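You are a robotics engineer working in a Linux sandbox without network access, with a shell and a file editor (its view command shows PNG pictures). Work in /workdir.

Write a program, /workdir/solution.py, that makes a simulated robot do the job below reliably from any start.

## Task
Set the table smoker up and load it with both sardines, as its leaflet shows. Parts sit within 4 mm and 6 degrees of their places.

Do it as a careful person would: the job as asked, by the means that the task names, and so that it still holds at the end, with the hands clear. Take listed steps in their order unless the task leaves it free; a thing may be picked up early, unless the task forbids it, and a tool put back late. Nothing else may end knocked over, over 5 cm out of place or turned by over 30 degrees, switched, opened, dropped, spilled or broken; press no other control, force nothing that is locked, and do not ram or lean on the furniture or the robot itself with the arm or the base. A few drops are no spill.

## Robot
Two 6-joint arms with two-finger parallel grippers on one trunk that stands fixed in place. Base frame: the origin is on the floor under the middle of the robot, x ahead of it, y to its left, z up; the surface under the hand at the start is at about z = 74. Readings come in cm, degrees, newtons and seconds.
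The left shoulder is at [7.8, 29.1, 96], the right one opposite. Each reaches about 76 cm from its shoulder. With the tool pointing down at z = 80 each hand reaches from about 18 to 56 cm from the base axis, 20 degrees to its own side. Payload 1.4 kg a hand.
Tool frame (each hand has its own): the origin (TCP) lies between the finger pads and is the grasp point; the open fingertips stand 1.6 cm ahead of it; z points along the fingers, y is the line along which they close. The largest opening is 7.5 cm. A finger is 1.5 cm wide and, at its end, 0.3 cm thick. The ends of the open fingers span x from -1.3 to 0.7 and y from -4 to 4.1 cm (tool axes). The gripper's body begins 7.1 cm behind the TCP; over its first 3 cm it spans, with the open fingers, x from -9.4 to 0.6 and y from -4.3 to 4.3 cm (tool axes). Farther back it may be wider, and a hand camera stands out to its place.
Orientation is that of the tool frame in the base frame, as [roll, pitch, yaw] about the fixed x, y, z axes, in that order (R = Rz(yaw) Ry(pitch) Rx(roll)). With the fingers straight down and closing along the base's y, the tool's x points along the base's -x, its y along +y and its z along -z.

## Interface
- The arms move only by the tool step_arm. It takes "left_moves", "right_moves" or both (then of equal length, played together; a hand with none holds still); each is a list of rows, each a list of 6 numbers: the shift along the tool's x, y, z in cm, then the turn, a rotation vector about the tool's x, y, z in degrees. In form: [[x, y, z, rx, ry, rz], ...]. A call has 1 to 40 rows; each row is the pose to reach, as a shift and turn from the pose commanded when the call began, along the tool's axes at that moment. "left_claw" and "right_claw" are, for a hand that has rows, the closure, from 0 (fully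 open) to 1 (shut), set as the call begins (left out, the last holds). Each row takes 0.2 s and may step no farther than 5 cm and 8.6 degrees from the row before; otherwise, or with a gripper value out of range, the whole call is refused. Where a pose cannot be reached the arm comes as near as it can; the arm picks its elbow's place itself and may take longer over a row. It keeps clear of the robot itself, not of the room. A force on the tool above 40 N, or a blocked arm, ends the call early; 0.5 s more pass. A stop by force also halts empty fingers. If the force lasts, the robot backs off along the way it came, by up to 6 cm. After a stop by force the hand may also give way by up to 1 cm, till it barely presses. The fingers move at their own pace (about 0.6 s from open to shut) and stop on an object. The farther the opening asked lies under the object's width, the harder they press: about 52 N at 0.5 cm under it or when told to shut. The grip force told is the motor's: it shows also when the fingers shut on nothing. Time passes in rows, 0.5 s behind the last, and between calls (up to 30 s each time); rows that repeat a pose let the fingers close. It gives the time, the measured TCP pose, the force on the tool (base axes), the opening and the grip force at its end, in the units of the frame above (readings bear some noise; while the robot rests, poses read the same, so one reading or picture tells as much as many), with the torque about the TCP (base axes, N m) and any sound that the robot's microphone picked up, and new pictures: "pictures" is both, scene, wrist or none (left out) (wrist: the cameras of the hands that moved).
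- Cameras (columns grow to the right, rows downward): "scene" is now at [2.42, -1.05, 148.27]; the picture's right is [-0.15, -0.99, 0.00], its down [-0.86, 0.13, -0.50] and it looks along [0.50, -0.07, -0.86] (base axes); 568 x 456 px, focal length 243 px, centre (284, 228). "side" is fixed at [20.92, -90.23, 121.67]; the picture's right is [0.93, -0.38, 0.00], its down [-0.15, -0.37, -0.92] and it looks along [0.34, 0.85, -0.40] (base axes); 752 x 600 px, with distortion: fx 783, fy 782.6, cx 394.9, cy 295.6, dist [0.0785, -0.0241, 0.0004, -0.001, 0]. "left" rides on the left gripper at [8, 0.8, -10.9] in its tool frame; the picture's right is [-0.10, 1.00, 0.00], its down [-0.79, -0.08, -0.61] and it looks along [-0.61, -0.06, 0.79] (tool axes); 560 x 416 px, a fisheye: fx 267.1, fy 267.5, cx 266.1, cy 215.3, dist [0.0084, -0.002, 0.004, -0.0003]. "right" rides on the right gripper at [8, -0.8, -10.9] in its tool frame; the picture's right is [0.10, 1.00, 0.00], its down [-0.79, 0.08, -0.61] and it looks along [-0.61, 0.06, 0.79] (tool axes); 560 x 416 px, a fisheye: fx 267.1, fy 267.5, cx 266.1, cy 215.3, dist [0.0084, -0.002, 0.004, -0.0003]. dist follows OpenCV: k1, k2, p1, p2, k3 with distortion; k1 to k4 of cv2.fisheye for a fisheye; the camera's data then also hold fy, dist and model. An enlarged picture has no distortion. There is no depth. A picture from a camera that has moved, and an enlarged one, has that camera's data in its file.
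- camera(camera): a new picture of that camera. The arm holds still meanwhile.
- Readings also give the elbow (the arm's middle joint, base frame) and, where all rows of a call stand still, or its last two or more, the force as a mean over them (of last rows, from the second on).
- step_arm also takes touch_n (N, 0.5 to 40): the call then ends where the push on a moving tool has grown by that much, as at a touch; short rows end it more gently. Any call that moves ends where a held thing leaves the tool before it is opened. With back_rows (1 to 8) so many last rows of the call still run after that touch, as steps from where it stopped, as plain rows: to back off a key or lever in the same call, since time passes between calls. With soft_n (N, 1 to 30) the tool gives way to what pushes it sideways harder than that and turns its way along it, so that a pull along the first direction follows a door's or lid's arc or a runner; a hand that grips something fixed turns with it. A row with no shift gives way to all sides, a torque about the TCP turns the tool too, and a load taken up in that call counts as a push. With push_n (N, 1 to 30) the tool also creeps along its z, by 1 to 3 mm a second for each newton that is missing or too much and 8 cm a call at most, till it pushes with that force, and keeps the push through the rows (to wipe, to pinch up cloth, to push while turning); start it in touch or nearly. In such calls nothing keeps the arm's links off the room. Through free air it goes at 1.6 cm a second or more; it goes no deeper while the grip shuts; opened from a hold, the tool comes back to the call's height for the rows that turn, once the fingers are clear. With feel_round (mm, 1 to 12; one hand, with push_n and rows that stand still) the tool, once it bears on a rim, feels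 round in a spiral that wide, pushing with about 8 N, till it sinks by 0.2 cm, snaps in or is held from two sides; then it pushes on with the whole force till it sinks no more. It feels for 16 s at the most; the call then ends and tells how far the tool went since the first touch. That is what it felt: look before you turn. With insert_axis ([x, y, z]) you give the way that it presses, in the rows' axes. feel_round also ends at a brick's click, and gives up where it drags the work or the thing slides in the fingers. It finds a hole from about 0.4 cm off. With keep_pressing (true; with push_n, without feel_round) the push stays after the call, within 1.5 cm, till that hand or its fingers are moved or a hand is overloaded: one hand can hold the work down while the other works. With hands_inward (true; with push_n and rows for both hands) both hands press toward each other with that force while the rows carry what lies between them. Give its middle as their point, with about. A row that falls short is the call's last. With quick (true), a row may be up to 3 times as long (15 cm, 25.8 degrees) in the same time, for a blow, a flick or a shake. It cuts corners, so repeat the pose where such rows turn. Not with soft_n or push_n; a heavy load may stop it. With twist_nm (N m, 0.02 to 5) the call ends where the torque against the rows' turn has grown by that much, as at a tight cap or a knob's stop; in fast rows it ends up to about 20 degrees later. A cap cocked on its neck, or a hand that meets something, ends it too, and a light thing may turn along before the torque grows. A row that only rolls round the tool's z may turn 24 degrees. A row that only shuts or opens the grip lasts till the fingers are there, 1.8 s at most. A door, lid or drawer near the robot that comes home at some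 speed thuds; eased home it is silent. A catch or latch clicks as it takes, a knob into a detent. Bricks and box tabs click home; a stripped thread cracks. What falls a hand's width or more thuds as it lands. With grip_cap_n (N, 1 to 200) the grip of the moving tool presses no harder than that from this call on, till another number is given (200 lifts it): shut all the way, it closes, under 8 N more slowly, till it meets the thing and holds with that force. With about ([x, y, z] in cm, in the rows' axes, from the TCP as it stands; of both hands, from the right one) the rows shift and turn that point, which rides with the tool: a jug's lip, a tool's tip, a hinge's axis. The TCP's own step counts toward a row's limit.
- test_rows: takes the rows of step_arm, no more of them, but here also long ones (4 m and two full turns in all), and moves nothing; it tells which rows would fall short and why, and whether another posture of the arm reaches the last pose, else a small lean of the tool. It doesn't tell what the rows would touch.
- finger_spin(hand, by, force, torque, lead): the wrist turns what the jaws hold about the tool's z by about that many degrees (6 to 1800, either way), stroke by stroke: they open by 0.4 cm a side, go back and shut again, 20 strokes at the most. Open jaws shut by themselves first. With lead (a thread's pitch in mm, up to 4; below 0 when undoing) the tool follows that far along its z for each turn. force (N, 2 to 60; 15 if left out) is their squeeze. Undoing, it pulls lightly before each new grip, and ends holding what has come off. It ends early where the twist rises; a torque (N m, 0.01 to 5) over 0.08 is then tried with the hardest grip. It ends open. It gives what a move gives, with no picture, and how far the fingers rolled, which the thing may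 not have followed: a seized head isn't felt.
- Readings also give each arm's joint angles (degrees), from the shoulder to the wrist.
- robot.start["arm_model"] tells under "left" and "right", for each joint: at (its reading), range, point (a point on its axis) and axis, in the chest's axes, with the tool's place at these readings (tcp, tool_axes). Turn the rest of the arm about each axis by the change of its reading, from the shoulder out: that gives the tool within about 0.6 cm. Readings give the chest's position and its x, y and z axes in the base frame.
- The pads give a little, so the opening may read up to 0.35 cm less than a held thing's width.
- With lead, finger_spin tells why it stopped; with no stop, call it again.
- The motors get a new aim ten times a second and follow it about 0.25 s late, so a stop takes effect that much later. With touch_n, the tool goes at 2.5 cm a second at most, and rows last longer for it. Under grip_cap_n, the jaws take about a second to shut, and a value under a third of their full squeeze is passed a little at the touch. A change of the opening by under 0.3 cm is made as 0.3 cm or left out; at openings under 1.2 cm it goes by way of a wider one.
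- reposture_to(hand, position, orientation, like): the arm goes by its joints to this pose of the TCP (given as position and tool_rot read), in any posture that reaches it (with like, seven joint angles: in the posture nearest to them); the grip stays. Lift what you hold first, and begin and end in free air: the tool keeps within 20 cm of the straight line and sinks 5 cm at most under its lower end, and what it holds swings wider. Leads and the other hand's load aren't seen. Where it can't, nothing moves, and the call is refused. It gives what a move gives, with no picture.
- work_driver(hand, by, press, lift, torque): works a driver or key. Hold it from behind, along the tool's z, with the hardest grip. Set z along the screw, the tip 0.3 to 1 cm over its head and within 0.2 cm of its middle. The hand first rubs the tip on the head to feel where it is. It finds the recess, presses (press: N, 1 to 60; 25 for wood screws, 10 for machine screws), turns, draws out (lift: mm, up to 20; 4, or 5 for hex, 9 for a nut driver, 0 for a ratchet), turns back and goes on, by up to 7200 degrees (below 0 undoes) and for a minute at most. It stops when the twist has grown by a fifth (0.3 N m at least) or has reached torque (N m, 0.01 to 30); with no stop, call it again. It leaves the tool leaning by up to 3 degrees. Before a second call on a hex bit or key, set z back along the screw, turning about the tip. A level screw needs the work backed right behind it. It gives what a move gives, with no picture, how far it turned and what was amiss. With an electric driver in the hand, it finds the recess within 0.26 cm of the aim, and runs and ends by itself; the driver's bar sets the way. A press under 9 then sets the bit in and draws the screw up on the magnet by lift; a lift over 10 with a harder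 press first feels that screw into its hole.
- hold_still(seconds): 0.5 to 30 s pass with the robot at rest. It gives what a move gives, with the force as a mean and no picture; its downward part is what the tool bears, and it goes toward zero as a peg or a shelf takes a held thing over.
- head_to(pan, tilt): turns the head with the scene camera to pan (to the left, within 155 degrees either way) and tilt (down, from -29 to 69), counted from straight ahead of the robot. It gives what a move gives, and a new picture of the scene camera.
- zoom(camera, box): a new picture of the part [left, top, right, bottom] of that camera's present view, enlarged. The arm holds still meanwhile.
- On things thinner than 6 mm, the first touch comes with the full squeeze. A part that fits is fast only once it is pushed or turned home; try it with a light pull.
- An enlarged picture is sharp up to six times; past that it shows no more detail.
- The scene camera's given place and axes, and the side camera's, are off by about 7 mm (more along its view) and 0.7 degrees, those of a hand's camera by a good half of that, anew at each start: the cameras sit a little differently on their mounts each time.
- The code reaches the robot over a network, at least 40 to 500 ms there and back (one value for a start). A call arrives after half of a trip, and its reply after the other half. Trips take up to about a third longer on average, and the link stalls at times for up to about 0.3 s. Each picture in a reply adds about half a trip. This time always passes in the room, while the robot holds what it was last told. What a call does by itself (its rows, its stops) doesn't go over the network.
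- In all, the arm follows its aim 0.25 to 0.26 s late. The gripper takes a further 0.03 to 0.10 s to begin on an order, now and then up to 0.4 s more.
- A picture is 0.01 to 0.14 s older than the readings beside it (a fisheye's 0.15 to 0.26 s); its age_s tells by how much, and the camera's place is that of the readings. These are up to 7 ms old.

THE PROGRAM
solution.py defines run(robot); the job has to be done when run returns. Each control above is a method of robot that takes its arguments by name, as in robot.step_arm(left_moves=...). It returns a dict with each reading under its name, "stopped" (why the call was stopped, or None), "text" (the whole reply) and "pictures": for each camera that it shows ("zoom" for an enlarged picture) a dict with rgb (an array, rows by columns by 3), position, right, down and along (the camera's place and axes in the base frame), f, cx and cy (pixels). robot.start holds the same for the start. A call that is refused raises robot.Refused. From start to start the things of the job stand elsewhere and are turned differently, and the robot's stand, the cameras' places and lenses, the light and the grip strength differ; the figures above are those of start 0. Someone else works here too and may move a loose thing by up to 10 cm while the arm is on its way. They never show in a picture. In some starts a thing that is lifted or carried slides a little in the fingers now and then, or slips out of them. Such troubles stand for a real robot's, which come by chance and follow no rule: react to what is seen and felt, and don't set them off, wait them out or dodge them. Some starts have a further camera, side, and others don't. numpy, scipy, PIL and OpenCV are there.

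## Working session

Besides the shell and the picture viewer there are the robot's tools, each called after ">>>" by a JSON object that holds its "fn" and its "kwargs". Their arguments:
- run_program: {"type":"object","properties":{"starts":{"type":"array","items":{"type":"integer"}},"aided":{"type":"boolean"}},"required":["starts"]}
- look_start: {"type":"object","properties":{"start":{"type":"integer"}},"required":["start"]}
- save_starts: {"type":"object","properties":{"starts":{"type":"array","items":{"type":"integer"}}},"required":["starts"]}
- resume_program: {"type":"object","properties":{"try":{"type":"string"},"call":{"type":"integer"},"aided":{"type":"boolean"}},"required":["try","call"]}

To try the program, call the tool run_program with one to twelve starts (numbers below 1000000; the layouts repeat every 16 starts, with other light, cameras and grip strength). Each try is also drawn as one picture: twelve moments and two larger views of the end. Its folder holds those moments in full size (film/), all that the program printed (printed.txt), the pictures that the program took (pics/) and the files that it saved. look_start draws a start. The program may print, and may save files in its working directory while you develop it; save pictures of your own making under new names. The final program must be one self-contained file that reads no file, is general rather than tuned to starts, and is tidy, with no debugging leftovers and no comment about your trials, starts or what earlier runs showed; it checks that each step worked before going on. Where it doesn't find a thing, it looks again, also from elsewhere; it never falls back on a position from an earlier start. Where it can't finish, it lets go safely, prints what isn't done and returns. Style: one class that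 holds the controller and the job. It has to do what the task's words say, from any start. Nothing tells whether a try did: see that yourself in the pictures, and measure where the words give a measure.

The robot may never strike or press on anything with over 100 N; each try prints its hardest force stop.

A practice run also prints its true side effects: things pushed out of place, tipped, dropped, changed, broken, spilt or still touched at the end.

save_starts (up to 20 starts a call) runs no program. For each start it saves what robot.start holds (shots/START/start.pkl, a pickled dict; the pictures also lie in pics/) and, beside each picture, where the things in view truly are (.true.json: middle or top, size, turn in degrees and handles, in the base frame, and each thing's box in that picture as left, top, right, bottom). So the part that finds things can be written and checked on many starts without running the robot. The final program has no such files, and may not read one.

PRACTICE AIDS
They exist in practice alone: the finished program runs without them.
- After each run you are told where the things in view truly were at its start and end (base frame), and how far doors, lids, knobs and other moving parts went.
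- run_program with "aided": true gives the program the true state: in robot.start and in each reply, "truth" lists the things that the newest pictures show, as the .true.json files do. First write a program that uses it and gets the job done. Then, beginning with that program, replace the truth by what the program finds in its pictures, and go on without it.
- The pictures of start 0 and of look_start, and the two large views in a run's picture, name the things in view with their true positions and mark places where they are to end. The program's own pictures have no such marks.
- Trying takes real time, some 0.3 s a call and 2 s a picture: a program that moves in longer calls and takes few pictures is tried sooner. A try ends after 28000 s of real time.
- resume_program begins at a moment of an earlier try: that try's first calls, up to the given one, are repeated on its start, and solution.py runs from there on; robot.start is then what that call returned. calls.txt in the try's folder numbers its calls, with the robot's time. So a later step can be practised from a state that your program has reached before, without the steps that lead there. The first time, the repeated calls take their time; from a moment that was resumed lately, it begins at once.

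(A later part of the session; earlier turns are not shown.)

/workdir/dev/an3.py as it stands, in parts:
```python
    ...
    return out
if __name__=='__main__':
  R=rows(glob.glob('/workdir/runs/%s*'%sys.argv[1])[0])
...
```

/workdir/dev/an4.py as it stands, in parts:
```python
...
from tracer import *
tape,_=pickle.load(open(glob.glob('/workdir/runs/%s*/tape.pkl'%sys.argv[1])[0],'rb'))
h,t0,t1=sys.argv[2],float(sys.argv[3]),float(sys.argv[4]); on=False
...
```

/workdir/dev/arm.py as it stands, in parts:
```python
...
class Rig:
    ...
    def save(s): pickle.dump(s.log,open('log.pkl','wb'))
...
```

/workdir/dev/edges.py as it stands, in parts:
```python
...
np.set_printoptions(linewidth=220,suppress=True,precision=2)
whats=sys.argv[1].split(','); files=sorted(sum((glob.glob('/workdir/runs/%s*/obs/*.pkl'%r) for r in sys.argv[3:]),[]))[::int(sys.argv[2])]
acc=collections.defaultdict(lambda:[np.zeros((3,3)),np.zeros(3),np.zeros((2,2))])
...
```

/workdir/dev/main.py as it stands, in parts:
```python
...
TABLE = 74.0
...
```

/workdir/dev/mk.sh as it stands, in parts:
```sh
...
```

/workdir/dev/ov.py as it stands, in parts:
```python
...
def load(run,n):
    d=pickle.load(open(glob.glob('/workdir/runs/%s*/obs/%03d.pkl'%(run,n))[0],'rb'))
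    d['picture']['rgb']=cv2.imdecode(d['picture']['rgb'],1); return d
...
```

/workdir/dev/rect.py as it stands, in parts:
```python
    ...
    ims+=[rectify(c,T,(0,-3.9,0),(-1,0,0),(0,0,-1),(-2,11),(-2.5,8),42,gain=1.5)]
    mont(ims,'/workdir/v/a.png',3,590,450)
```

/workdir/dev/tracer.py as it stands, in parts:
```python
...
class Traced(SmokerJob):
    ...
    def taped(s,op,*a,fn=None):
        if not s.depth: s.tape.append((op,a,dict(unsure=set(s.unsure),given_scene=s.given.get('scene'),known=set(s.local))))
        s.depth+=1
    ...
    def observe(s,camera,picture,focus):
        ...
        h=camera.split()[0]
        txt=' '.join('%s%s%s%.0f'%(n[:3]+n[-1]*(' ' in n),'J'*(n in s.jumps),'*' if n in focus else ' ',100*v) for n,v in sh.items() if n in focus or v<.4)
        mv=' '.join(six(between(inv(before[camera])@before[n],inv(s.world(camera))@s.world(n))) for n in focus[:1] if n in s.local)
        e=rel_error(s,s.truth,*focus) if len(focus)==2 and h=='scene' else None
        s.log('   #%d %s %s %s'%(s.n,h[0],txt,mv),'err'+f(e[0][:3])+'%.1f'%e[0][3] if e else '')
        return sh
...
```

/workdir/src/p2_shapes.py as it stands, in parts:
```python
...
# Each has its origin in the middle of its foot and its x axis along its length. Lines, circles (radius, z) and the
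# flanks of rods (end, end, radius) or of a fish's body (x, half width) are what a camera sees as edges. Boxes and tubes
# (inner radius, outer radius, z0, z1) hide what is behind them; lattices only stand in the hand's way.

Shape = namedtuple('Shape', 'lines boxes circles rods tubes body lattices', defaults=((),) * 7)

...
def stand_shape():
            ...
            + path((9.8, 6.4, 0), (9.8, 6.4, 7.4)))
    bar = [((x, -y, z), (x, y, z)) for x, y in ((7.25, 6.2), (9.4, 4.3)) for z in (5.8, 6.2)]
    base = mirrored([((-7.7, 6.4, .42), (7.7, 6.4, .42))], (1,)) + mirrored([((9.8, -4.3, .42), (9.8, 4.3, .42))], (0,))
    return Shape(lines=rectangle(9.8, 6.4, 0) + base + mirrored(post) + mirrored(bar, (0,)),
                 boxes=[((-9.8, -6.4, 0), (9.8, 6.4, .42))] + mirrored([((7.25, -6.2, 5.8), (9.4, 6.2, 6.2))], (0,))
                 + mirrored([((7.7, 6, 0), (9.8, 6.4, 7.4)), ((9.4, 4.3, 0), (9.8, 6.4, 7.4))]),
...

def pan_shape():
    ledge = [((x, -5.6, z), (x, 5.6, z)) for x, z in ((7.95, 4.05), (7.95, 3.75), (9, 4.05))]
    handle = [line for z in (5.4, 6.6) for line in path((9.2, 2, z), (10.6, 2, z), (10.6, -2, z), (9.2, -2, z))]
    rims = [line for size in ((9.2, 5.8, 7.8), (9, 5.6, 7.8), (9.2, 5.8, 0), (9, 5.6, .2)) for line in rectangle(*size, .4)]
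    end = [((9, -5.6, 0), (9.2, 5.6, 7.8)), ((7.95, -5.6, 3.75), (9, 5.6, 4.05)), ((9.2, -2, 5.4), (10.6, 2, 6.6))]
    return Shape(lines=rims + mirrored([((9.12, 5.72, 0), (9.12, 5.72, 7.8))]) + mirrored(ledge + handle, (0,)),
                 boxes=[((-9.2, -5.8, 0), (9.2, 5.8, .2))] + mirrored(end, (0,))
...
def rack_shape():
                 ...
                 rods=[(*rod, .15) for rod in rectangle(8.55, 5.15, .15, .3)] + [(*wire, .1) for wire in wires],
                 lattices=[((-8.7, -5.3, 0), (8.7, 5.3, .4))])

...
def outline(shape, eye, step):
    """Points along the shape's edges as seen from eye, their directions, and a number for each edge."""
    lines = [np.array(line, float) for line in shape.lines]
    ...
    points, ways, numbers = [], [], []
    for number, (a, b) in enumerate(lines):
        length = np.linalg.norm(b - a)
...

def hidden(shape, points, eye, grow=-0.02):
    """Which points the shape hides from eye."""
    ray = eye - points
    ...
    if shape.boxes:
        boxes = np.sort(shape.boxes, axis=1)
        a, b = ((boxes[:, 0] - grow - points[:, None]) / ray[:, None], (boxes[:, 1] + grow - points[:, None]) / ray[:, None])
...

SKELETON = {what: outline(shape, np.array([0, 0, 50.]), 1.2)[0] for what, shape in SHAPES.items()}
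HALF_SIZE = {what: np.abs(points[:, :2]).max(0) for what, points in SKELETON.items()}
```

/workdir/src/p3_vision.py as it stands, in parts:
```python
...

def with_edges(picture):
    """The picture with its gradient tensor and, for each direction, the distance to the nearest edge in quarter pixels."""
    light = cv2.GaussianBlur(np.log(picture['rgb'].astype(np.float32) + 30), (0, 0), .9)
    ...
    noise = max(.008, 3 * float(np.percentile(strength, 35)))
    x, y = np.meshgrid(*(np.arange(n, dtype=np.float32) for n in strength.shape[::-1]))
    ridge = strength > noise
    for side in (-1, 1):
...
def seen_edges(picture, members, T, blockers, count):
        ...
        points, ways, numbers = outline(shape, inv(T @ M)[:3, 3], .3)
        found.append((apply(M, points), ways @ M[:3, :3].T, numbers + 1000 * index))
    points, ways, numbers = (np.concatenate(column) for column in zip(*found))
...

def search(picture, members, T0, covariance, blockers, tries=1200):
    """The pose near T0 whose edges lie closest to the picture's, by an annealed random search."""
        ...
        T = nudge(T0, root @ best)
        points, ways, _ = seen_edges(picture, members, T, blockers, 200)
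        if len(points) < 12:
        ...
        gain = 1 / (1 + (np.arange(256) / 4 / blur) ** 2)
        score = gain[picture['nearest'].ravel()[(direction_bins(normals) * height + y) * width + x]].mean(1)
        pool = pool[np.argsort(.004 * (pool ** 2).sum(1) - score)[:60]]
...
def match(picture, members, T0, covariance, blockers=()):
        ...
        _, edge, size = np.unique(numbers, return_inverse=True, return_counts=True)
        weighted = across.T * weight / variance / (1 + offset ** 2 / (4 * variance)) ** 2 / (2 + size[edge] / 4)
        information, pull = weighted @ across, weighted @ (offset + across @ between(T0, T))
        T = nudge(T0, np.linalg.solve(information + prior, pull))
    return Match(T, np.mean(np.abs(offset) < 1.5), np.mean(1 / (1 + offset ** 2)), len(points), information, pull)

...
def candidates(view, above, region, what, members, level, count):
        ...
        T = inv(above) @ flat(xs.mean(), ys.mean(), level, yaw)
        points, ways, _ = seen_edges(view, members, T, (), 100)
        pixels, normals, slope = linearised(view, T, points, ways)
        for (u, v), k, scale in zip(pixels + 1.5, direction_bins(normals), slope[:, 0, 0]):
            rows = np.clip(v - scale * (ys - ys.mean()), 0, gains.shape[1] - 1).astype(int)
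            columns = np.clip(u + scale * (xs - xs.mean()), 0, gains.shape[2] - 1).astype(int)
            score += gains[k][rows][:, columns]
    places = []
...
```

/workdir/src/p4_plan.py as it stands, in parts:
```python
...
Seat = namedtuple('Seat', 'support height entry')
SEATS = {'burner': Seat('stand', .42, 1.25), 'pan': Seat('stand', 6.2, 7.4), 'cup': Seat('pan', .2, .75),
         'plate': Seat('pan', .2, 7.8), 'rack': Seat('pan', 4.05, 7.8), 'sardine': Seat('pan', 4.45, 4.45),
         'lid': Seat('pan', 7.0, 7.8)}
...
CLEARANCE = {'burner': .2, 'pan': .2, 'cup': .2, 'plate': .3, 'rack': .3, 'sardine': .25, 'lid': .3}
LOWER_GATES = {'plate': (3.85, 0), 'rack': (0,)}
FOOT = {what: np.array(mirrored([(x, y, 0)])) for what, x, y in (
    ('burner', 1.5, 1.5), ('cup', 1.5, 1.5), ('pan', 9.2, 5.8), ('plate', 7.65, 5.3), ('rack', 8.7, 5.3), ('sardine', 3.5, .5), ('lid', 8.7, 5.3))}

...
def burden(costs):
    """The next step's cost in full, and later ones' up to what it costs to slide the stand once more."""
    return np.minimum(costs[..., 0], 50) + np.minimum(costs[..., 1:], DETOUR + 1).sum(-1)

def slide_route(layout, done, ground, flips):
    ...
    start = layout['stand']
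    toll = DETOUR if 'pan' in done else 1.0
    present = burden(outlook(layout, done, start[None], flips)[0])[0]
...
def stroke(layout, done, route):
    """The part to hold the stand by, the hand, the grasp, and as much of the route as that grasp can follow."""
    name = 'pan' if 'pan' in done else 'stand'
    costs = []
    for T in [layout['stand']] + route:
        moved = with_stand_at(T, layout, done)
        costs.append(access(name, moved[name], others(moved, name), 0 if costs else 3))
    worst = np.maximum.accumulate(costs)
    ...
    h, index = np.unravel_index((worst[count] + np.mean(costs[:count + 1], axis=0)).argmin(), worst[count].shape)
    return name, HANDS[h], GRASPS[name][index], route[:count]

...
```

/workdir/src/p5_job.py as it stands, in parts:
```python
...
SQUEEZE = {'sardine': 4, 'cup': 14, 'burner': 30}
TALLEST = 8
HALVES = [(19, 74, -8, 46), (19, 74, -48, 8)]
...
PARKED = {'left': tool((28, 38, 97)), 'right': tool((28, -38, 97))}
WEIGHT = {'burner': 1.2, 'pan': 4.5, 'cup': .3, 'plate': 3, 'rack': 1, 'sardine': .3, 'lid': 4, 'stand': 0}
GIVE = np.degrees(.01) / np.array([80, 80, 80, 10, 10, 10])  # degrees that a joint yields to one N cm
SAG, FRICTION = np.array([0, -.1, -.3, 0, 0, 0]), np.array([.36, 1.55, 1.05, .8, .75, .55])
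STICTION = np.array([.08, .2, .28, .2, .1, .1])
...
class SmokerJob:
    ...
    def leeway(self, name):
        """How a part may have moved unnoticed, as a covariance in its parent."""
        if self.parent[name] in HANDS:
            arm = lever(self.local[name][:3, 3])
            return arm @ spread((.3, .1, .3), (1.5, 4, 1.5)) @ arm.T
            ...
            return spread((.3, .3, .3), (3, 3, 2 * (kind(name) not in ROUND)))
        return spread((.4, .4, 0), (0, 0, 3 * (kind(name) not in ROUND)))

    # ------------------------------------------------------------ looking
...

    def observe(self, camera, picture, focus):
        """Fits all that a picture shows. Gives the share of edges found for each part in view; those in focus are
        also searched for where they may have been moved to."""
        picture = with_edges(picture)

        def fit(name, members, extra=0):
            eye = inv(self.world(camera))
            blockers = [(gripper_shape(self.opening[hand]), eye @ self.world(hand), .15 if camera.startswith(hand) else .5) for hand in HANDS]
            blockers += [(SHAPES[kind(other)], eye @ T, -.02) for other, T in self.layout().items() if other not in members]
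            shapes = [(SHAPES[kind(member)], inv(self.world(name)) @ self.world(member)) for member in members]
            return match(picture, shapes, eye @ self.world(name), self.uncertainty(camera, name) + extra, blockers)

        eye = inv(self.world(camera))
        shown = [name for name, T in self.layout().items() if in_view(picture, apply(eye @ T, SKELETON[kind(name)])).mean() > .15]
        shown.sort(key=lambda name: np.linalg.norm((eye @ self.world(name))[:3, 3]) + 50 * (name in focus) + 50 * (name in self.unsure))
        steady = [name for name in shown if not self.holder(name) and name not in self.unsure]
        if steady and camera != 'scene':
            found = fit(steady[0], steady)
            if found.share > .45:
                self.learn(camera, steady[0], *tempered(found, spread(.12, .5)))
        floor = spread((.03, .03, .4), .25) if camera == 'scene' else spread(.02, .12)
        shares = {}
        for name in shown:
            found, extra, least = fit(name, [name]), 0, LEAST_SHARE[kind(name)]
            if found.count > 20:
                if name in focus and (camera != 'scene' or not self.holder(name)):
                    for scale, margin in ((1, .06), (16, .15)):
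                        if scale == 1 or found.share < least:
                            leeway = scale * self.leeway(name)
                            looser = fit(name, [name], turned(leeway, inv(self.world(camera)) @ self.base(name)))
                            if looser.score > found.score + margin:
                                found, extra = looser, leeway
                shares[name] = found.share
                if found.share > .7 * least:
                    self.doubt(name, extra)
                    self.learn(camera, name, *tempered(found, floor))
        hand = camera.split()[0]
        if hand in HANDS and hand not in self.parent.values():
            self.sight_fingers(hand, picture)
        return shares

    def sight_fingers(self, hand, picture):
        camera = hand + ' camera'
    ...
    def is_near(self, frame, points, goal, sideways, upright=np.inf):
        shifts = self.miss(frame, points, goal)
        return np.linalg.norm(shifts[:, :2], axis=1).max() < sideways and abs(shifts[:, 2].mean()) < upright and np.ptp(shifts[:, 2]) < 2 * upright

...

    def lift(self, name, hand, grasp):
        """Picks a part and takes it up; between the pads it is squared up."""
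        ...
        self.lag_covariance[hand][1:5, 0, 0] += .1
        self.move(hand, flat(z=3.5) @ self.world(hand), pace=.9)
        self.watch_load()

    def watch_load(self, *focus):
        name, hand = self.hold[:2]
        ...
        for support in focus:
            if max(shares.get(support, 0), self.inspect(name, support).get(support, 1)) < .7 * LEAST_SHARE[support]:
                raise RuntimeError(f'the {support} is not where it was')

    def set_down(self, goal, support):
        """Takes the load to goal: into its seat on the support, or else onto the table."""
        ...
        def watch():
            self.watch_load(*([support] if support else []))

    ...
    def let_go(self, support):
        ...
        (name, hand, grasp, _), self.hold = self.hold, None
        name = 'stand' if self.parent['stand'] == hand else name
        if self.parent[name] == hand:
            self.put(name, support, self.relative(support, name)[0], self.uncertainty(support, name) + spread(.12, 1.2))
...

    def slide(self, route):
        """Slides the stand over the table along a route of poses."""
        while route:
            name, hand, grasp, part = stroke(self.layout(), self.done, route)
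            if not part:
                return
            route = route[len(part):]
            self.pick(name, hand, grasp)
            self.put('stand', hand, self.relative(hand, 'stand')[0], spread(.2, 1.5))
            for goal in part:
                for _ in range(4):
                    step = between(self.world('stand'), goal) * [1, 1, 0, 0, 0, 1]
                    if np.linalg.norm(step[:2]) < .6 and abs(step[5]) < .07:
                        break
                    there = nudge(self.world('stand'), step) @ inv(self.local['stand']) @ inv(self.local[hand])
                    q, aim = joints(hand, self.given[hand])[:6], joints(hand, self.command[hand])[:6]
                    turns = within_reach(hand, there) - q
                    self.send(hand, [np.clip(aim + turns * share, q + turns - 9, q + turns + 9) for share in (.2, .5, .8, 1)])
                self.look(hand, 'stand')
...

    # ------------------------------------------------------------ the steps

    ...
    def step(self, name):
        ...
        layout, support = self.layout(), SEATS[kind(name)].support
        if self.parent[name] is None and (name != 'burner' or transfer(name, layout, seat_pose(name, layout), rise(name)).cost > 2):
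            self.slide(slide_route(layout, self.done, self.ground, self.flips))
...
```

```bash
cd /workdir/dev; cat > replay.py <<'E'
"""replay.py run [-v] [first last]: runs the estimator over a recorded tape"""
import sys,glob
from tracer import *
def replay(folder,verbose=False,first=0,last=9999,save=None):
    tape,cams=pickle.load(open(folder+'/tape.pkl','rb'))
    class R: start=dict(tape[0][1][0],pictures={h:dict(position=[0,0,0],right=[1,0,0],down=[0,1,0],along=[0,0,1]) for h in HANDS})
    class J(SmokerJob):
        jumps=[]; inobs=False
        def doubt(s,n,c):
            if s.inobs and np.any(c): s.jumps.append(n)
            super().doubt(n,c)
    j=J(R); errs=[]; on=first==0
    for h in HANDS: j.given[h+' camera']=cams[h]
    for op,a,x in tape[6:]:
        if not on:
            if op=='observe' and a[1]>=first:
                for k,v in pickle.loads(pickle.load(open(folder+'/obs/%03d.pkl'%a[1],'rb'))['state']).items(): setattr(j,k,v)
                on=True
            else: continue
        j.unsure=set(x['unsure']); j.done=x.get('done',j.done)
        if x['given_scene'] is not None: j.given['scene']=x['given_scene']
        for n in set(j.local)-x['known']: del j.local[n]
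        if op=='note': j.note(*a)
        elif op=='put':
            n,par,T,c,old=a
            if old is not None and n in j.local: T=j.relative(par,n)[0]@inv(old)@T
            j.put(n,par,T,c)
        elif op=='observe':
            cam,n,focus,truth=a
            if n>last: break
            p=pickle.load(open(folder+'/obs/%03d.pkl'%n,'rb'))['picture']; p['rgb']=cv2.imdecode(p['rgb'],1)
            j.jumps=[]; j.inobs=True; b=j.relative(cam,focus[0])[0]; sh=j.observe(cam,p,focus); j.inobs=False
            e=rel_error(j,truth,*focus[:2]) if len(focus)>=2 and kind(focus[0]) in SEATS else None
            if e and cam=='scene': errs.append((n,focus[0],e[0]))
            if verbose or j.jumps: print('#%d'%n,cam[0],' '.join('%s%s%.0f'%(k[:3],'*' if k in focus else ' ',100*v) for k,v in sh.items() if k in focus or v<.4),'J'*bool(j.jumps),*j.jumps,six(between(b,j.relative(cam,focus[0])[0])),'err'+f(e[0]) if e else '')
            if save and n in save: save[n]=dict(picture=p,after={k:inv(j.world(cam))@j.world(k) for k in j.local},opening=dict(j.opening))
        else: getattr(j,op)(*a)
    return errs
if __name__=='__main__':
    a=[x for x in sys.argv[1:] if x!='-v']; folder=glob.glob('/workdir/runs/%s*'%a[0])[0]
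    errs=replay(folder,'-v' in sys.argv,*map(int,a[1:]))
    for n in PARTS:
        E=np.array([e for _,k,e in errs if k==n])
        if len(E): print(n,len(E),'mean',f(E.mean(0)),'rms',f(np.sqrt((E**2).mean(0))),'max',f(np.abs(E).max(0)))
E
OMP_NUM_THREADS=1 python3 -m cProfile -s tottime replay.py 009_start3 -v 140 150 | cut -c1-150 | head -42
```

```text
#140 l rac*68  [.35 .24 -1.48][-1.7 1.5 0.3] 
#141 l rac*71 J rack [.42 .34 .94][0.3 0.3 0.2] 
#142 l rac*69  [-.06 -.02 -.01][0.1 0.3 0.1] 
#143 l rac*69  [-.22 -.08 .18][0.5 -0.4 0.4] 
#144 l rac*71  [-.05 -.02 .20][0.3 -0.7 -0.5] 
#145 l pla 30 rac*73 pan*67 J rack [.04 -.44 .09][-1.1 0.9 0.8] err[-.97 .02 -1.99 .14]
#146 s rac*21 pan*80  [.00 .00 .00][0.0 0.0 0.0] err[-.97 .02 -2.09 .13]
#147 l pla 29 rac*71 pan*61 J pan [-.00 -.00 -.00][0.1 -0.0 0.0] err[-.64 -.12 -2.08 -1.28]
#148 s rac*17 pan*79 J pan [.03 -.04 .01][-0.0 0.0 0.1] err[-1.09 -.01 -2.07 -.78]
#149 l pla 30 rac*73 pan*77 J pan [-.00 .00 .00][-0.0 -0.0 0.0] err[.06 -.25 -2.05 -1.16]
#150 s pla 38 rac*20 pan*79 J pan [-.02 -.00 .01][-0.0 -0.0 -0.0] err[-1.04 .02 -2.06 -1.04]
rack 3 mean [-1.03 .01 -2.07 -.56] rms [1.03 .02 2.07 .75] max [1.09 .02 2.09 1.04]
         2792478 function calls (2755590 primitive calls) in 8.131 seconds

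   Ordered by: internal time

   ncalls  tottime  percall  cumtime  percall filename:lineno(function)
    21150    1.299    0.000    1.299    0.000 {method 'reduce' of 'numpy.ufunc' objects}
     3228    0.767    0.000    1.971    0.001 main.py:291(hidden)
      376    0.407    0.001    1.281    0.003 main.py:260(outline)
       71    0.326    0.005    2.959    0.042 main.py:413(search)
       11    0.313    0.028    0.923    0.084 main.py:364(with_edges)
      336    0.304    0.001    0.441    0.001 main.py:436(<genexpr>)
    36170    0.277    0.000    0.408    0.000 function_base.py:26(linspace)
      132    0.227    0.002    0.227    0.002 {distanceTransform}
    55539    0.189    0.000    0.189    0.000 {built-in method numpy.array}
     1795    0.152    0.000    0.656    0.000 main.py:570(hull)
     6844    0.145    0.000    0.466    0.000 numeric.py:1556(cross)
    32529    0.136    0.000    0.304    0.000 _linalg.py:2623(norm)
      324    0.133    0.000    0.233    0.001 main.py:446(edge_offsets)
    44084    0.124    0.000    0.194    0.000 numeric.py:1420(normalize_axis_tuple)
     6243    0.111    0.000    0.135    0.000 main.py:44(apply)
    52548    0.111    0.000    0.111    0.000 {method 'astype' of 'numpy.ndarray' objects}
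      269    0.109    0.000    3.617    0.013 main.py:383(seen_edges)
    64/61    0.094    0.001    0.100    0.002 {built-in method _imp.create_dynamic}
     2183    0.085    0.000    0.169    0.000 main.py:346(project)
    13695    0.084    0.000    0.152    0.000 _shape_base_impl.py:1211(tile)
       11    0.083    0.008    0.083    0.008 {imdecode}
     3945    0.082    0.000    0.111    0.000 _index_tricks_impl.py:344(__getitem__)
      346    0.081    0.000    0.081    0.000 {remap}
     2146    0.078    0.000    0.078    0.000 _methods.py:98(_clip)
    20856    0.078    0.000    0.297    0.000 numeric.py:1482(moveaxis)
```

```bash
cd /workdir; python3 - <<'E'
def sub(s,a,b,n=1):
    assert s.count(a)>=1,a
    return s.replace(a,b)
p='src/p2_shapes.py'; s=open(p).read()
s=sub(s,"""# flanks of rods (end, end, radius) or of a fish's body (x, half width) are what a camera sees as edges. Boxes and tubes
# (inner radius, outer radius, z0, z1) hide what is behind them; lattices only stand in the hand's way.""",
"""# flanks of rods (end, end, radius) or of a fish's body (x, half width) are what a camera sees as edges; along gaps it
# should see none. Boxes and tubes (inner radius, outer radius, z0, z1) hide what is behind them, lattices other parts only.""")
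s=sub(s,"'lines boxes circles rods tubes body lattices', defaults=((),) * 7","'lines boxes circles rods tubes body lattices gaps', defaults=((),) * 8")
s=sub(s,"for x, y in ((7.25, 6.2), (9.4, 4.3)) for z in (5.8, 6.2)]","for x, y in ((7.25, 6), (9.8, 4.3)) for z in (5.75, 6.15)]")
s=sub(s,"mirrored([((7.25, -6.2, 5.8), (9.4, 6.2, 6.2))], (0,))","mirrored([((7.25, -6.2, 5.75), (9.8, 6.2, 6.15))], (0,))")
s=sub(s,"handle = [line for z in (5.4, 6.6) for line in path((9.2, 2, z), (10.6, 2, z), (10.6, -2, z), (9.2, -2, z))]","handle = [((10.6, -2, z), (10.6, 2, z)) for z in (5.3, 6.55)]")
s=sub(s,"(9, 5.6, .2)) for line","(9, 5.57, .33)) for line")
s=sub(s,"((9.12, 5.72, 0), (9.12, 5.72, 7.8))","((9.15, 5.68, 0), (9.15, 5.68, 7.8))")
s=sub(s,"lattices=[((-8.7, -5.3, 0), (8.7, 5.3, .4))])","lattices=[((-8.7, -5.3, 0), (8.7, 5.3, .4))], gaps=mirrored([((x, -4.5, .2), (x, 4.5, .2)) for x in (9.1, 9.4)], (0,)))")
s=sub(s,"their directions, and a number for each edge.","their directions, and a number for each edge, below zero for gaps.")
s=sub(s,"for number, (a, b) in enumerate(lines):","for number, (a, b) in enumerate([*shape.gaps, *lines], -len(shape.gaps)):")
s=sub(s,'''def hidden(shape, points, eye, grow=-0.02):
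    """Which points the shape hides from eye."""''','''def hidden(shape, points, eye, grow):
    """Which points the shape hides from eye: grown a little for other things, shrunk for its own edges."""''')
s=sub(s,"boxes = np.sort(shape.boxes, axis=1)","boxes = np.sort([*shape.boxes, *shape.lattices * (grow > 0)], axis=1)")
s=sub(s,"SKELETON = {what: outline(shape, np.array","SKELETON = {what: outline(shape._replace(gaps=()), np.array")
open(p,'w').write(s)

p='src/p3_vision.py'; s=open(p).read()
s=sub(s,'''def with_edges(picture):
    """The picture with its gradient tensor and, for each direction, the distance to the nearest edge in quarter pixels."""''','''def with_edges(picture, cover=()):
    """The picture with its gradient tensor and, for each direction, the distance to the nearest edge in quarter pixels.
    Edges are left out within the hull of cover, points in the camera's frame."""''')
s=sub(s,"""    x, y = np.meshgrid(*(np.arange(n, dtype=np.float32) for n in strength.shape[::-1]))
""","""    if len(cover):
        mask = np.ones_like(strength)
        cv2.fillConvexPoly(mask, cv2.convexHull(np.clip(project(picture, cover), -2000, 2000).astype(np.int32)), 0)
        mask = cv2.erode(mask, np.ones((9, 9)))
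        xx, xy, yy, strength = xx * mask, xy * mask, yy * mask, strength * mask
    x, y = np.meshgrid(*(np.arange(n, dtype=np.float32) for n in strength.shape[::-1]))
""")
s=sub(s,"numbers + 1000 * index))","np.where(numbers < 0, -1, numbers + 1000 * index)))")
s=sub(s,"points, ways, _ = seen_edges(picture, members, T, blockers, 200)","points, ways, numbers = seen_edges(picture, members, T, blockers, 200)")
s=sub(s,"* width + x]].mean(1)","* width + x]] @ signs(numbers) / len(points)")
s=sub(s,"def search(picture","""def signs(numbers):
    return np.where(numbers < 0, -1, 1)


def search(picture""")
s=sub(s,"weighted = across.T * weight / variance","weighted = across.T * weight * (numbers >= 0) / variance")
s=sub(s,"    return Match(T, np.mean(np.abs(offset) < 1.5), np.mean(1 / (1 + offset ** 2)), len(points), information, pull)",
"""    met = np.abs(offset[numbers >= 0]) < 1.5
    return Match(T, met.sum() / max(len(met), 1), np.mean(signs(numbers) / (1 + offset ** 2)), len(met), information, pull)""")
s=sub(s,"points, ways, _ = seen_edges(view, members, T, (), 100)","points, ways, numbers = seen_edges(view, members, T, (), 100)")
s=sub(s,"for (u, v), k, scale in zip(pixels + 1.5, direction_bins(normals), slope[:, 0, 0]):","for (u, v), k, scale, sign in zip(pixels + 1.5, direction_bins(normals), slope[:, 0, 0], signs(numbers)):")
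s=sub(s,"score += gains[k][rows][:, columns]","score += int(sign) * gains[k][rows][:, columns]")
open(p,'w').write(s)

p='src/p4_plan.py'; s=open(p).read()
s=sub(s,"Seat('stand', .42, 1.25)","Seat('stand', .6, 1.3)")
s=sub(s,"Seat('pan', .2, .75)","Seat('pan', .4, .9)")
s=sub(s,"Seat('pan', .2, 7.8)","Seat('pan', .4, 7.8)")
s=sub(s,"(3.85, 0)","(3.65, 0)")
s=sub(s,"('burner', 1.5, 1.5),","('stand', 3, 3), ('burner', 1.5, 1.5),")
s=sub(s,'''    """The next step's cost in full, and later ones' up to what it costs to slide the stand once more."""
    return np.minimum(costs[..., 0], 50) + np.minimum(costs[..., 1:], DETOUR + 1).sum(-1)''','''    return np.minimum(costs, 20).sum(-1)''')
s=sub(s,"toll = DETOUR if 'pan' in done else 1.0","toll = 1.5")
s=sub(s,'''    """The part to hold the stand by, the hand, the grasp, and as much of the route as that grasp can follow."""
    name = 'pan' if 'pan' in done else 'stand'
''','''    """The hand and grasp to move the stand by, and as much of the route as that grasp can follow."""
''')
s=sub(s,"access(name, moved[name], others(moved, name), 0 if costs else 3)","access('stand', T, others(moved, 'stand'), 1 if costs else 3)")
s=sub(s,"return name, HANDS[h], GRASPS[name][index], route[:count]","return HANDS[h], GRASPS['stand'][index], route[:count]")
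open(p,'w').write(s)

p='src/p5_job.py'; s=open(p).read()
s=sub(s,"{'burner': 1.2, 'pan': 4.5, 'cup': .3, 'plate': 3, 'rack': 1, 'sardine': .3, 'lid': 4, 'stand': 0}","{'stand': 11, 'burner': 1.2, 'pan': 4.5, 'cup': .3, 'plate': 2.3, 'rack': 1, 'sardine': .3, 'lid': 4}")
s=sub(s,"np.array([0, -.1, -.3, 0, 0, 0]), np.array([.36, 1.55, 1.05, .8, .75, .55])","np.array([0, -.2, -.1, 0, 0, 0]), np.array([.38, 1.45, .95, .85, .8, .58])")
s=sub(s,'''        if self.parent[name] in HANDS:
            arm = lever''','''        if name in HANDS:
            return spread(.3, .6)
        if self.parent[name] in HANDS:
            arm = lever''')
s=sub(s,'''        return spread((.4, .4, 0), (0, 0, 3 * (kind(name) not in ROUND)))
''','''        play = .2 if self.parent[name] else 1
        return spread((.4 * play, .4 * play, 0), (0, 0, 3 * play * (kind(name) not in ROUND)))
''')
a=s.index("    def observe("); b=s.index("    def sight_fingers(")
s=s[:a]+'''    def observe(self, camera, picture, focus):
        """Fits all that a picture shows. Gives the share of edges found for each part in view; those in focus are
        also searched for where they may have been moved to."""
        eye, hand, edges = inv(self.world(camera)), camera.split()[0], with_edges(picture)
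        shown = [name for name, T in self.layout().items() if in_view(picture, apply(eye @ T, SKELETON[kind(name)])).mean() > .15]
        shown.sort(key=lambda name: np.linalg.norm((eye @ self.world(name))[:3, 3]) + 50 * (name in focus) + 50 * (name in self.unsure))
        held = [name for name in shown if self.holder(name)]
        standing, shares = [name for name in shown if name not in held], {}
        if hand in HANDS:
            for name in held:
                shares[name] = self.fit(camera, edges, [name], [name] * (name in focus))
            if held:
                cover = [apply(self.relative(camera, name)[0], SKELETON[kind(name)]) for name in held]
                edges = with_edges(picture, np.vstack(cover))
            else:
                self.sight_fingers(hand, edges)
            steady = [name for name in standing if name not in self.unsure]
            if len(steady) > 1:
                self.fit(camera, edges, steady, [hand] * (self.parent[steady[-1]] is None and steady[0] not in focus))
        for name in standing:
            shares[name] = self.fit(camera, edges, [name], [name] * (name in focus))
        if hand not in HANDS:
            for name in held:
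                shares[name] = self.fit(camera, edges, [name], [self.holder(name), name] * (name in focus))
        return {name: share for name, share in shares.items() if share is not None}

    def fit(self, camera, picture, members, suspects):
        """Fits parts to a picture as one body and takes in the result. If they fit much better with the suspect
        frames shifted, those are taken to have moved. Gives the share of edges found, or None if too few show."""
        name, eye = members[0], inv(self.world(camera))
        blockers = [(gripper_shape(self.opening[hand]), eye @ self.world(hand), .15 if camera.startswith(hand) else .5) for hand in HANDS]
        blockers += [(SHAPES[kind(other)], eye @ T, .08) for other, T in self.layout().items() if other not in members]
        shapes = [(SHAPES[kind(member)], self.relative(name, member)[0]) for member in members]
        T, effect = self.relative(camera, name)
        expected, least = effect @ self.covariance @ effect.T, min(LEAST_SHARE[kind(member)] for member in members)
        found, moved = match(picture, shapes, T, expected, blockers), 0
        if found.count < 30:
            return None
        if suspects and found.count > 70:
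            leeway = sum(effect[:, self.slot[frame]] @ self.leeway(frame) @ effect[:, self.slot[frame]].T for frame in suspects)
            for scale, margin in ((1, .08), (12, .15)):
                if found.share < least or (scale == 1 and len(members) == 1):
                    looser = match(picture, shapes, T, expected + scale * leeway, blockers)
                    if looser.score > found.score + margin and looser.count > .8 * found.count and looser.share > .9 * least:
                        found, moved = looser, scale
        if found.share > .75 * least:
            for frame in suspects:
                self.doubt(frame, moved * self.leeway(frame))
            floor = spread(.12, .5) if len(members) > 1 else spread((.03, .03, .3), .25) if camera == 'scene' else spread(.02, .12)
            self.learn(camera, name, *tempered(found, floor))
        return found.share if found.count > 60 else None

'''+s[b:]
s=sub(s,"self.fit(camera, edges, steady, [hand] * (self.parent[steady[-1]] is None and steady[0] not in focus))","self.fit(camera, edges, steady, [hand])")
s=sub(s,"np.ptp(shifts[:, 2]) < 2 * upright","np.ptp(shifts[:, 2]) < 2.6 * upright")
s=sub(s,"def lift(self, name, hand, grasp):","def lift(self, name, hand, grasp, height=3.5):")
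s=sub(s,"self.move(hand, flat(z=3.5) @ self.world(hand), pace=.9)","self.move(hand, flat(z=height) @ self.world(hand), pace=height / 4)")
a=s.index("    def watch_load("); b=s.index("    def set_down(")
s=s[:a]+'''    def watch_load(self, support=None):
        """Looks at the load and at what it is to stand on."""
        name, hand = self.hold[:2]
        below = self.chain(support)
        shares = self.look(hand, name, *below)
        if shares.get(name, 1) < .6 * LEAST_SHARE[kind(name)] or not self.is_gripping():
            raise RuntimeError(f'the {name} is not in the hand as it was')
        if support and max(shares.get(support, 0), self.inspect(name, *below).get(support, 1)) < .7 * LEAST_SHARE[support]:
            raise RuntimeError(f'the {support} is not where it was')

'''+s[b:]
s=sub(s,"self.watch_load(*([support] if support else []))","self.watch_load(support)")
s=sub(s,"        name = 'stand' if self.parent['stand'] == hand else name\n","")
a=s.index("    def slide("); b=s.index("    # ------------------------------------------------------------ the steps")
s=s[:a]+'''    def slide(self, route):
        """Moves the stand along a route of poses, held by its ring just off the table."""
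        while route:
            hand, grasp, part = stroke(self.layout(), self.done, route)
            if not part:
                return
            route = route[len(part):]
            self.lift('stand', hand, grasp, HOVER)
            for goal in part:
                self.move(hand, flat(z=HOVER) @ goal @ grasp.pose, pace=.8)
                self.watch_load()
            self.lower(hand, FINGERTIPS, lambda height: flat(z=height) @ part[-1] @ grasp.pose, -.2, 1)
            self.let_go(None)
            self.lay_flat('stand', TABLE)
            self.unsure.discard('stand')
            self.look(hand, 'stand')

'''+s[b:]
s=sub(s,"TALLEST = 8","TALLEST, HOVER = 8, 1")
s=sub(s,"if self.parent[name] is None and (name != 'burner' or transfer(name, layout, seat_pose(name, layout), rise(name)).cost > 2):","if self.parent[name] is None and (name == 'pan' or name == 'burner' and transfer(name, layout, seat_pose(name, layout), rise(name)).cost > 2):")
s=sub(s,"self.inspect(name, support)\n        if not self.seated","self.inspect(name, *self.chain(support))\n        if not self.seated")
open(p,'w').write(s)
p='dev/tracer.py'; s=open(p).read()
s=sub(s,"rel_error(s,s.truth,*focus) if len(focus)==2","rel_error(s,s.truth,*focus[:2]) if len(focus)>=2")
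s=sub(s,"known=set(s.local)","known=set(s.local),done=list(s.done)")
s=sub(s,"s.log('   #%d %s %s %s'%(s.n,h[0],txt,mv),","s.log('   #%d %s %s %s'%(s.n,h[0],txt+' handJ*'*any(x in s.jumps for x in HANDS),mv),")
open(p,'w').write(s)
E
sh dev/mk.sh; cd dev; export OMP_NUM_THREADS=1; (python3 replay.py 009_start3 1 78 | cut -c1-150 > /tmp/a.txt &  python3 replay.py 009_start3 -v 104 150 | cut -c1-150 | tail -19; wait; cat /tmp/a.txt); cat st2.py
```

```text
#135 s pan*89 pla*98  [-.06 .01 .02][-0.0 -0.1 0.1] err[-.04 -.03 -.04 -.59]
#136 r pan*80  [-.00 .00 .00][0.0 0.0 -0.0] err[-.07 .06 -.07 .20]
#137 s pan*88  [-.03 -.00 .01][0.0 -0.0 0.1] err[-.04 .06 -.08 .09]
#138 r pla*94  [-.02 .16 -.11][0.0 -0.6 -1.8] 
#139 s pan*88 pla*91 J plate [.04 .01 .14][3.0 1.2 -0.3] err[.07 -.00 -.07 -.32]
#140 l rac*67  [.41 .46 -.80][0.4 1.1 -0.5] 
#141 l rac*70  [.27 .01 .06][-0.4 0.3 0.2] 
#142 l rac*70  [-.07 -.04 -.00][-0.1 0.2 0.1] 
#143 l rac*69  [-.23 .01 .12][-0.4 -0.2 0.9] 
#144 l rac*72  [-.07 .00 .19][0.2 -0.5 -0.3] 
#145 l rac*72 pan*92 J rack [-.08 -.42 .07][-1.1 -0.3 0.4] err[.01 .38 .03 -.42]
#146 s pan*89 rac*84 J left rack [.07 -.40 -.20][-0.8 0.8 -1.0] err[-.01 .13 .31 -.01]
#147 l rac*68  [.09 -.18 .19][-0.4 0.4 0.8] err[-.10 -.03 .08 -.86]
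#148 s pan*90 rac*85  [-.08 -.06 -.04][-0.0 -0.1 0.1] err[-.03 -.05 .14 -.85]
#149 l rac*70 pan*95 J pan [.00 -.01 .02][0.0 0.1 0.1] err[.00 .09 .17 -1.02]
#150 s pan*91 rac*85  [-.04 -.02 -.02][-0.0 -0.1 0.0] err[.02 .06 .20 -1.09]
plate 8 mean [-.01 -.01 .07 -.29] rms [.04 .04 .17 .39] max [.07 .09 .30 .59]
rack 3 mean [-.01 .05 .22 -.65] rms [.02 .09 .23 .80] max [.03 .13 .31 1.09]
cup 5 mean [.03 -.08 -.09 .00] rms [.05 .13 .11 .00] max [.08 .19 .16 .00]
#67 r pan*96 J pan [-.00 -.00 -.00][0.0 0.0 0.0] err[-.04 -.21 -.19 .00]
#69 r pan*97 J pan [-.00 -.00 -.00][-0.0 -0.0 0.0] err[-.06 -.23 -.21 .00]
pan 5 mean [.02 -.02 .09 .65] rms [.04 .05 .11 .77] max [.07 .07 .18 1.22]
burner 5 mean [.03 -.00 -.16 .00] rms [.05 .05 .19 .00] max [.08 .08 .33 .00]
cup 16 mean [-.02 -.15 -.15 .00] rms [.03 .17 .16 .00] max [.07 .31 .24 .00]
from lay import *
def lean(g): return -round(np.degrees(np.arcsin(g.pose[2,0])))
def dry(L,tag):
    t=time.time(); ground=known_table(L); done=[]; flips=[0,180]; txt='%s (%.0f %.0f %.0f)'%(tag,*L['stand'][:2,3],heading(L['stand'])); worst=0
    for n in STEPS:
        route=slide_route(L,done,ground,flips)
        while route:
            nm,h,g,part=stroke(L,done,route)
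            if not part: txt+=' STUCK'; break
            L=with_stand_at(part[-1],L,done); route=route[len(part):]
            txt+=' [%s %s%d n%d>%.0f %.0f %.0f]'%(nm[:3],h[0],lean(g),len(part),*L['stand'][:2,3],heading(L['stand']))
        flip=0
        if kind(n)=='sardine':
            flip=outlook(L,done,L['stand'][None],flips)[1][0]; flips=[flip]
        goal=seat_pose(n,L,flip); p=transfer(n,L,goal,rise(n))
        if p.cost>DETOUR+1:
            q=stopover(n,L,goal,ground)
            if q.cost+1.5<p.cost:
                L[n]=q.goal; txt+=' {%s%d>%.0f %.0f %.0f}'%(q.hand[0],lean(q.grasp),*q.goal[:2,3],heading(q.goal)); p=transfer(n,L,goal,rise(n))
        txt+=' %s:%s%d/%.1f'%(n[:2],p.hand[0],lean(p.grasp),p.cost); L[n]=p.goal; done.append(n); worst=max(worst,p.cost)
    print(txt,'%.0fs'%(time.time()-t),flush=True)
if __name__=='__main__':
    for s in map(int,sys.argv[1:]): dry(layout(s),str(s))
```

```bash
cd /workdir/dev; cat > /tmp/x.py <<'E'
import sys; sys.path.insert(0,'/workdir/dev')
from replay import *
import ov
sv={144:0,145:0,146:0}
replay(glob.glob('/workdir/runs/009_start3')[0],False,104+36,146,sv)
ims=[]
for n in (144,145):
    d=sv[n]; d['after']={k:v for k,v in d['after'].items() if k in('rack','left','right')}
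    a=ov.draw(d,2.)[0:480,150:850]; b=ov.draw(d,2.,True)[0:480,150:850]; ims.append(np.hstack([a,b]))
cv2.imwrite('/workdir/v/a.png',np.vstack(ims)[...,::-1])
E
OMP_NUM_THREADS=1 python3 /tmp/x.py
```

```text
#145 l rac*74 pan*93 J rack [.02 -.42 .21][-2.0 1.7 1.4] err[-.11 .34 -.06 .87]
#146 s pan*91 rac*81 J left rack [-.09 -.46 -.31][-1.0 0.7 0.9] err[-.00 .11 .35 -.21]
```

View /workdir/v/a.png

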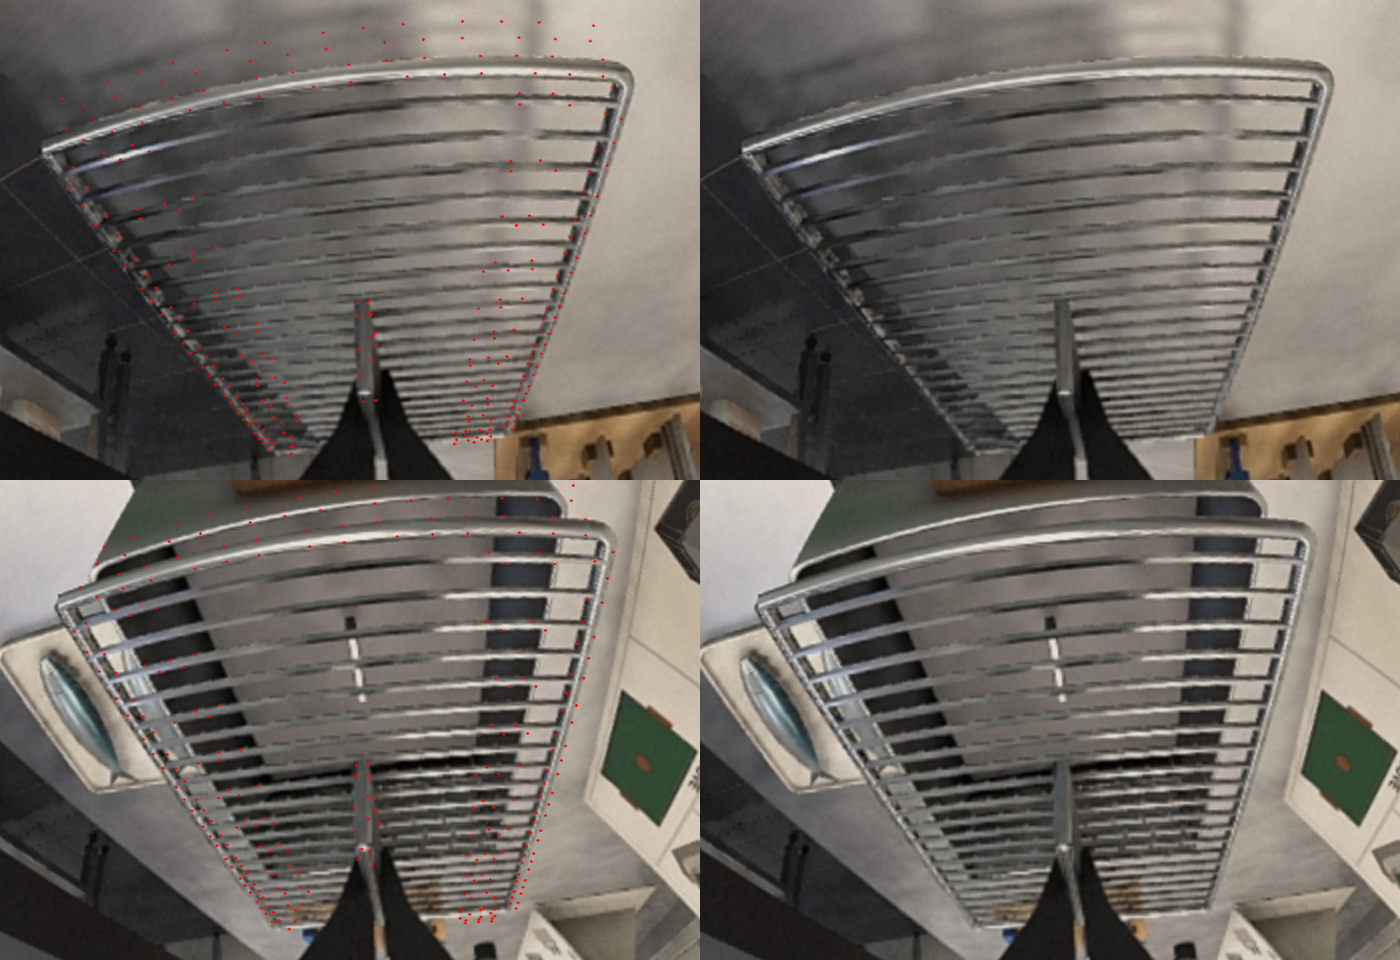

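```bash
cd /workdir; cat > dev/ed.py <<'E'
class F:
    def __init__(s,n): import glob; s.p=glob.glob('/workdir/src/p%d_*.py'%n)[0] if isinstance(n,int) else n; s.s=open(s.p).read()
    def sub(s,a,b):
        assert s.s.count(a)>=1,a
        s.s=s.s.replace(a,b); s.save(); return s
    def cut(s,a,b,new):
        i=s.s.index(a); j=s.s.index(b,i) if b else len(s.s); s.s=s.s[:i]+new+s.s[j:]; s.save(); return s
    def save(s): open(s.p,'w').write(s.s)
E
cd dev; python3 - <<'E'
from ed import F
j=F(5)
j.sub("""            return arm @ spread((.3, .1, .3), (1.5, 4, 1.5)) @ arm.T
""","""            roll, swivel = 2 if kind(name) == 'sardine' else .3, .3 if self.opening[self.parent[name]] < 1 else 1.5
            return arm @ spread((.3, .02, .3), (roll, 3, swivel)) @ arm.T
""")
j.sub("""        arm = lever(T[:3, 3])
        self.put(name, hand, T, arm @ spread((.15, .08, .15), (1.5, 2, 1.5)) @ arm.T)
""","""        arm, roll = lever(T[:3, 3]), 2 if kind(name) in ('pan', 'sardine') else .7
        self.put(name, hand, T, arm @ spread((.15, .05, .15), (roll, 2, .6 if square else 2)) @ arm.T)
""")
j.sub("step * [1, 0, 1, not square, 1, not square]","step * [1, 0, 1, kind(name) == 'sardine', 1, not square]")
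E
sh mk.sh; OMP_NUM_THREADS=1 python3 replay.py 009_start3 -v 140 150 | tail -8
```

```text
#144 l rac*68  [-.08 -.01 .23][-0.0 -0.3 -0.3] 
#145 l rac*71 pan*89 J rack [-.05 -.42 .06][-1.0 -0.1 0.3] err[-.02 .42 -.03 .03]
#146 s pan*91 rac*85 J left rack [.02 -.48 -.18][-0.4 0.6 -0.2] err[-.01 .11 .28 -.15]
#147 l rac*74  [-.00 -.16 .24][-1.1 0.0 0.0] err[-.06 .13 .25 -1.18]
#148 s pan*89 rac*83  [-.04 -.06 -.01][-0.0 -0.1 0.0] err[-.03 .09 .29 -1.11]
#149 l rac*70 pan*98  [-.00 -.02 .02][-0.0 -0.0 0.0] err[-.00 .13 .28 -1.21]
#150 s pan*90 rac*84  [-.00 -.02 .00][-0.0 -0.1 0.0] err[.00 .11 .29 -1.17]
rack 3 mean [-.01 .10 .29 -.81] rms [.02 .11 .29 .94] max [.03 .11 .29 1.17]
```

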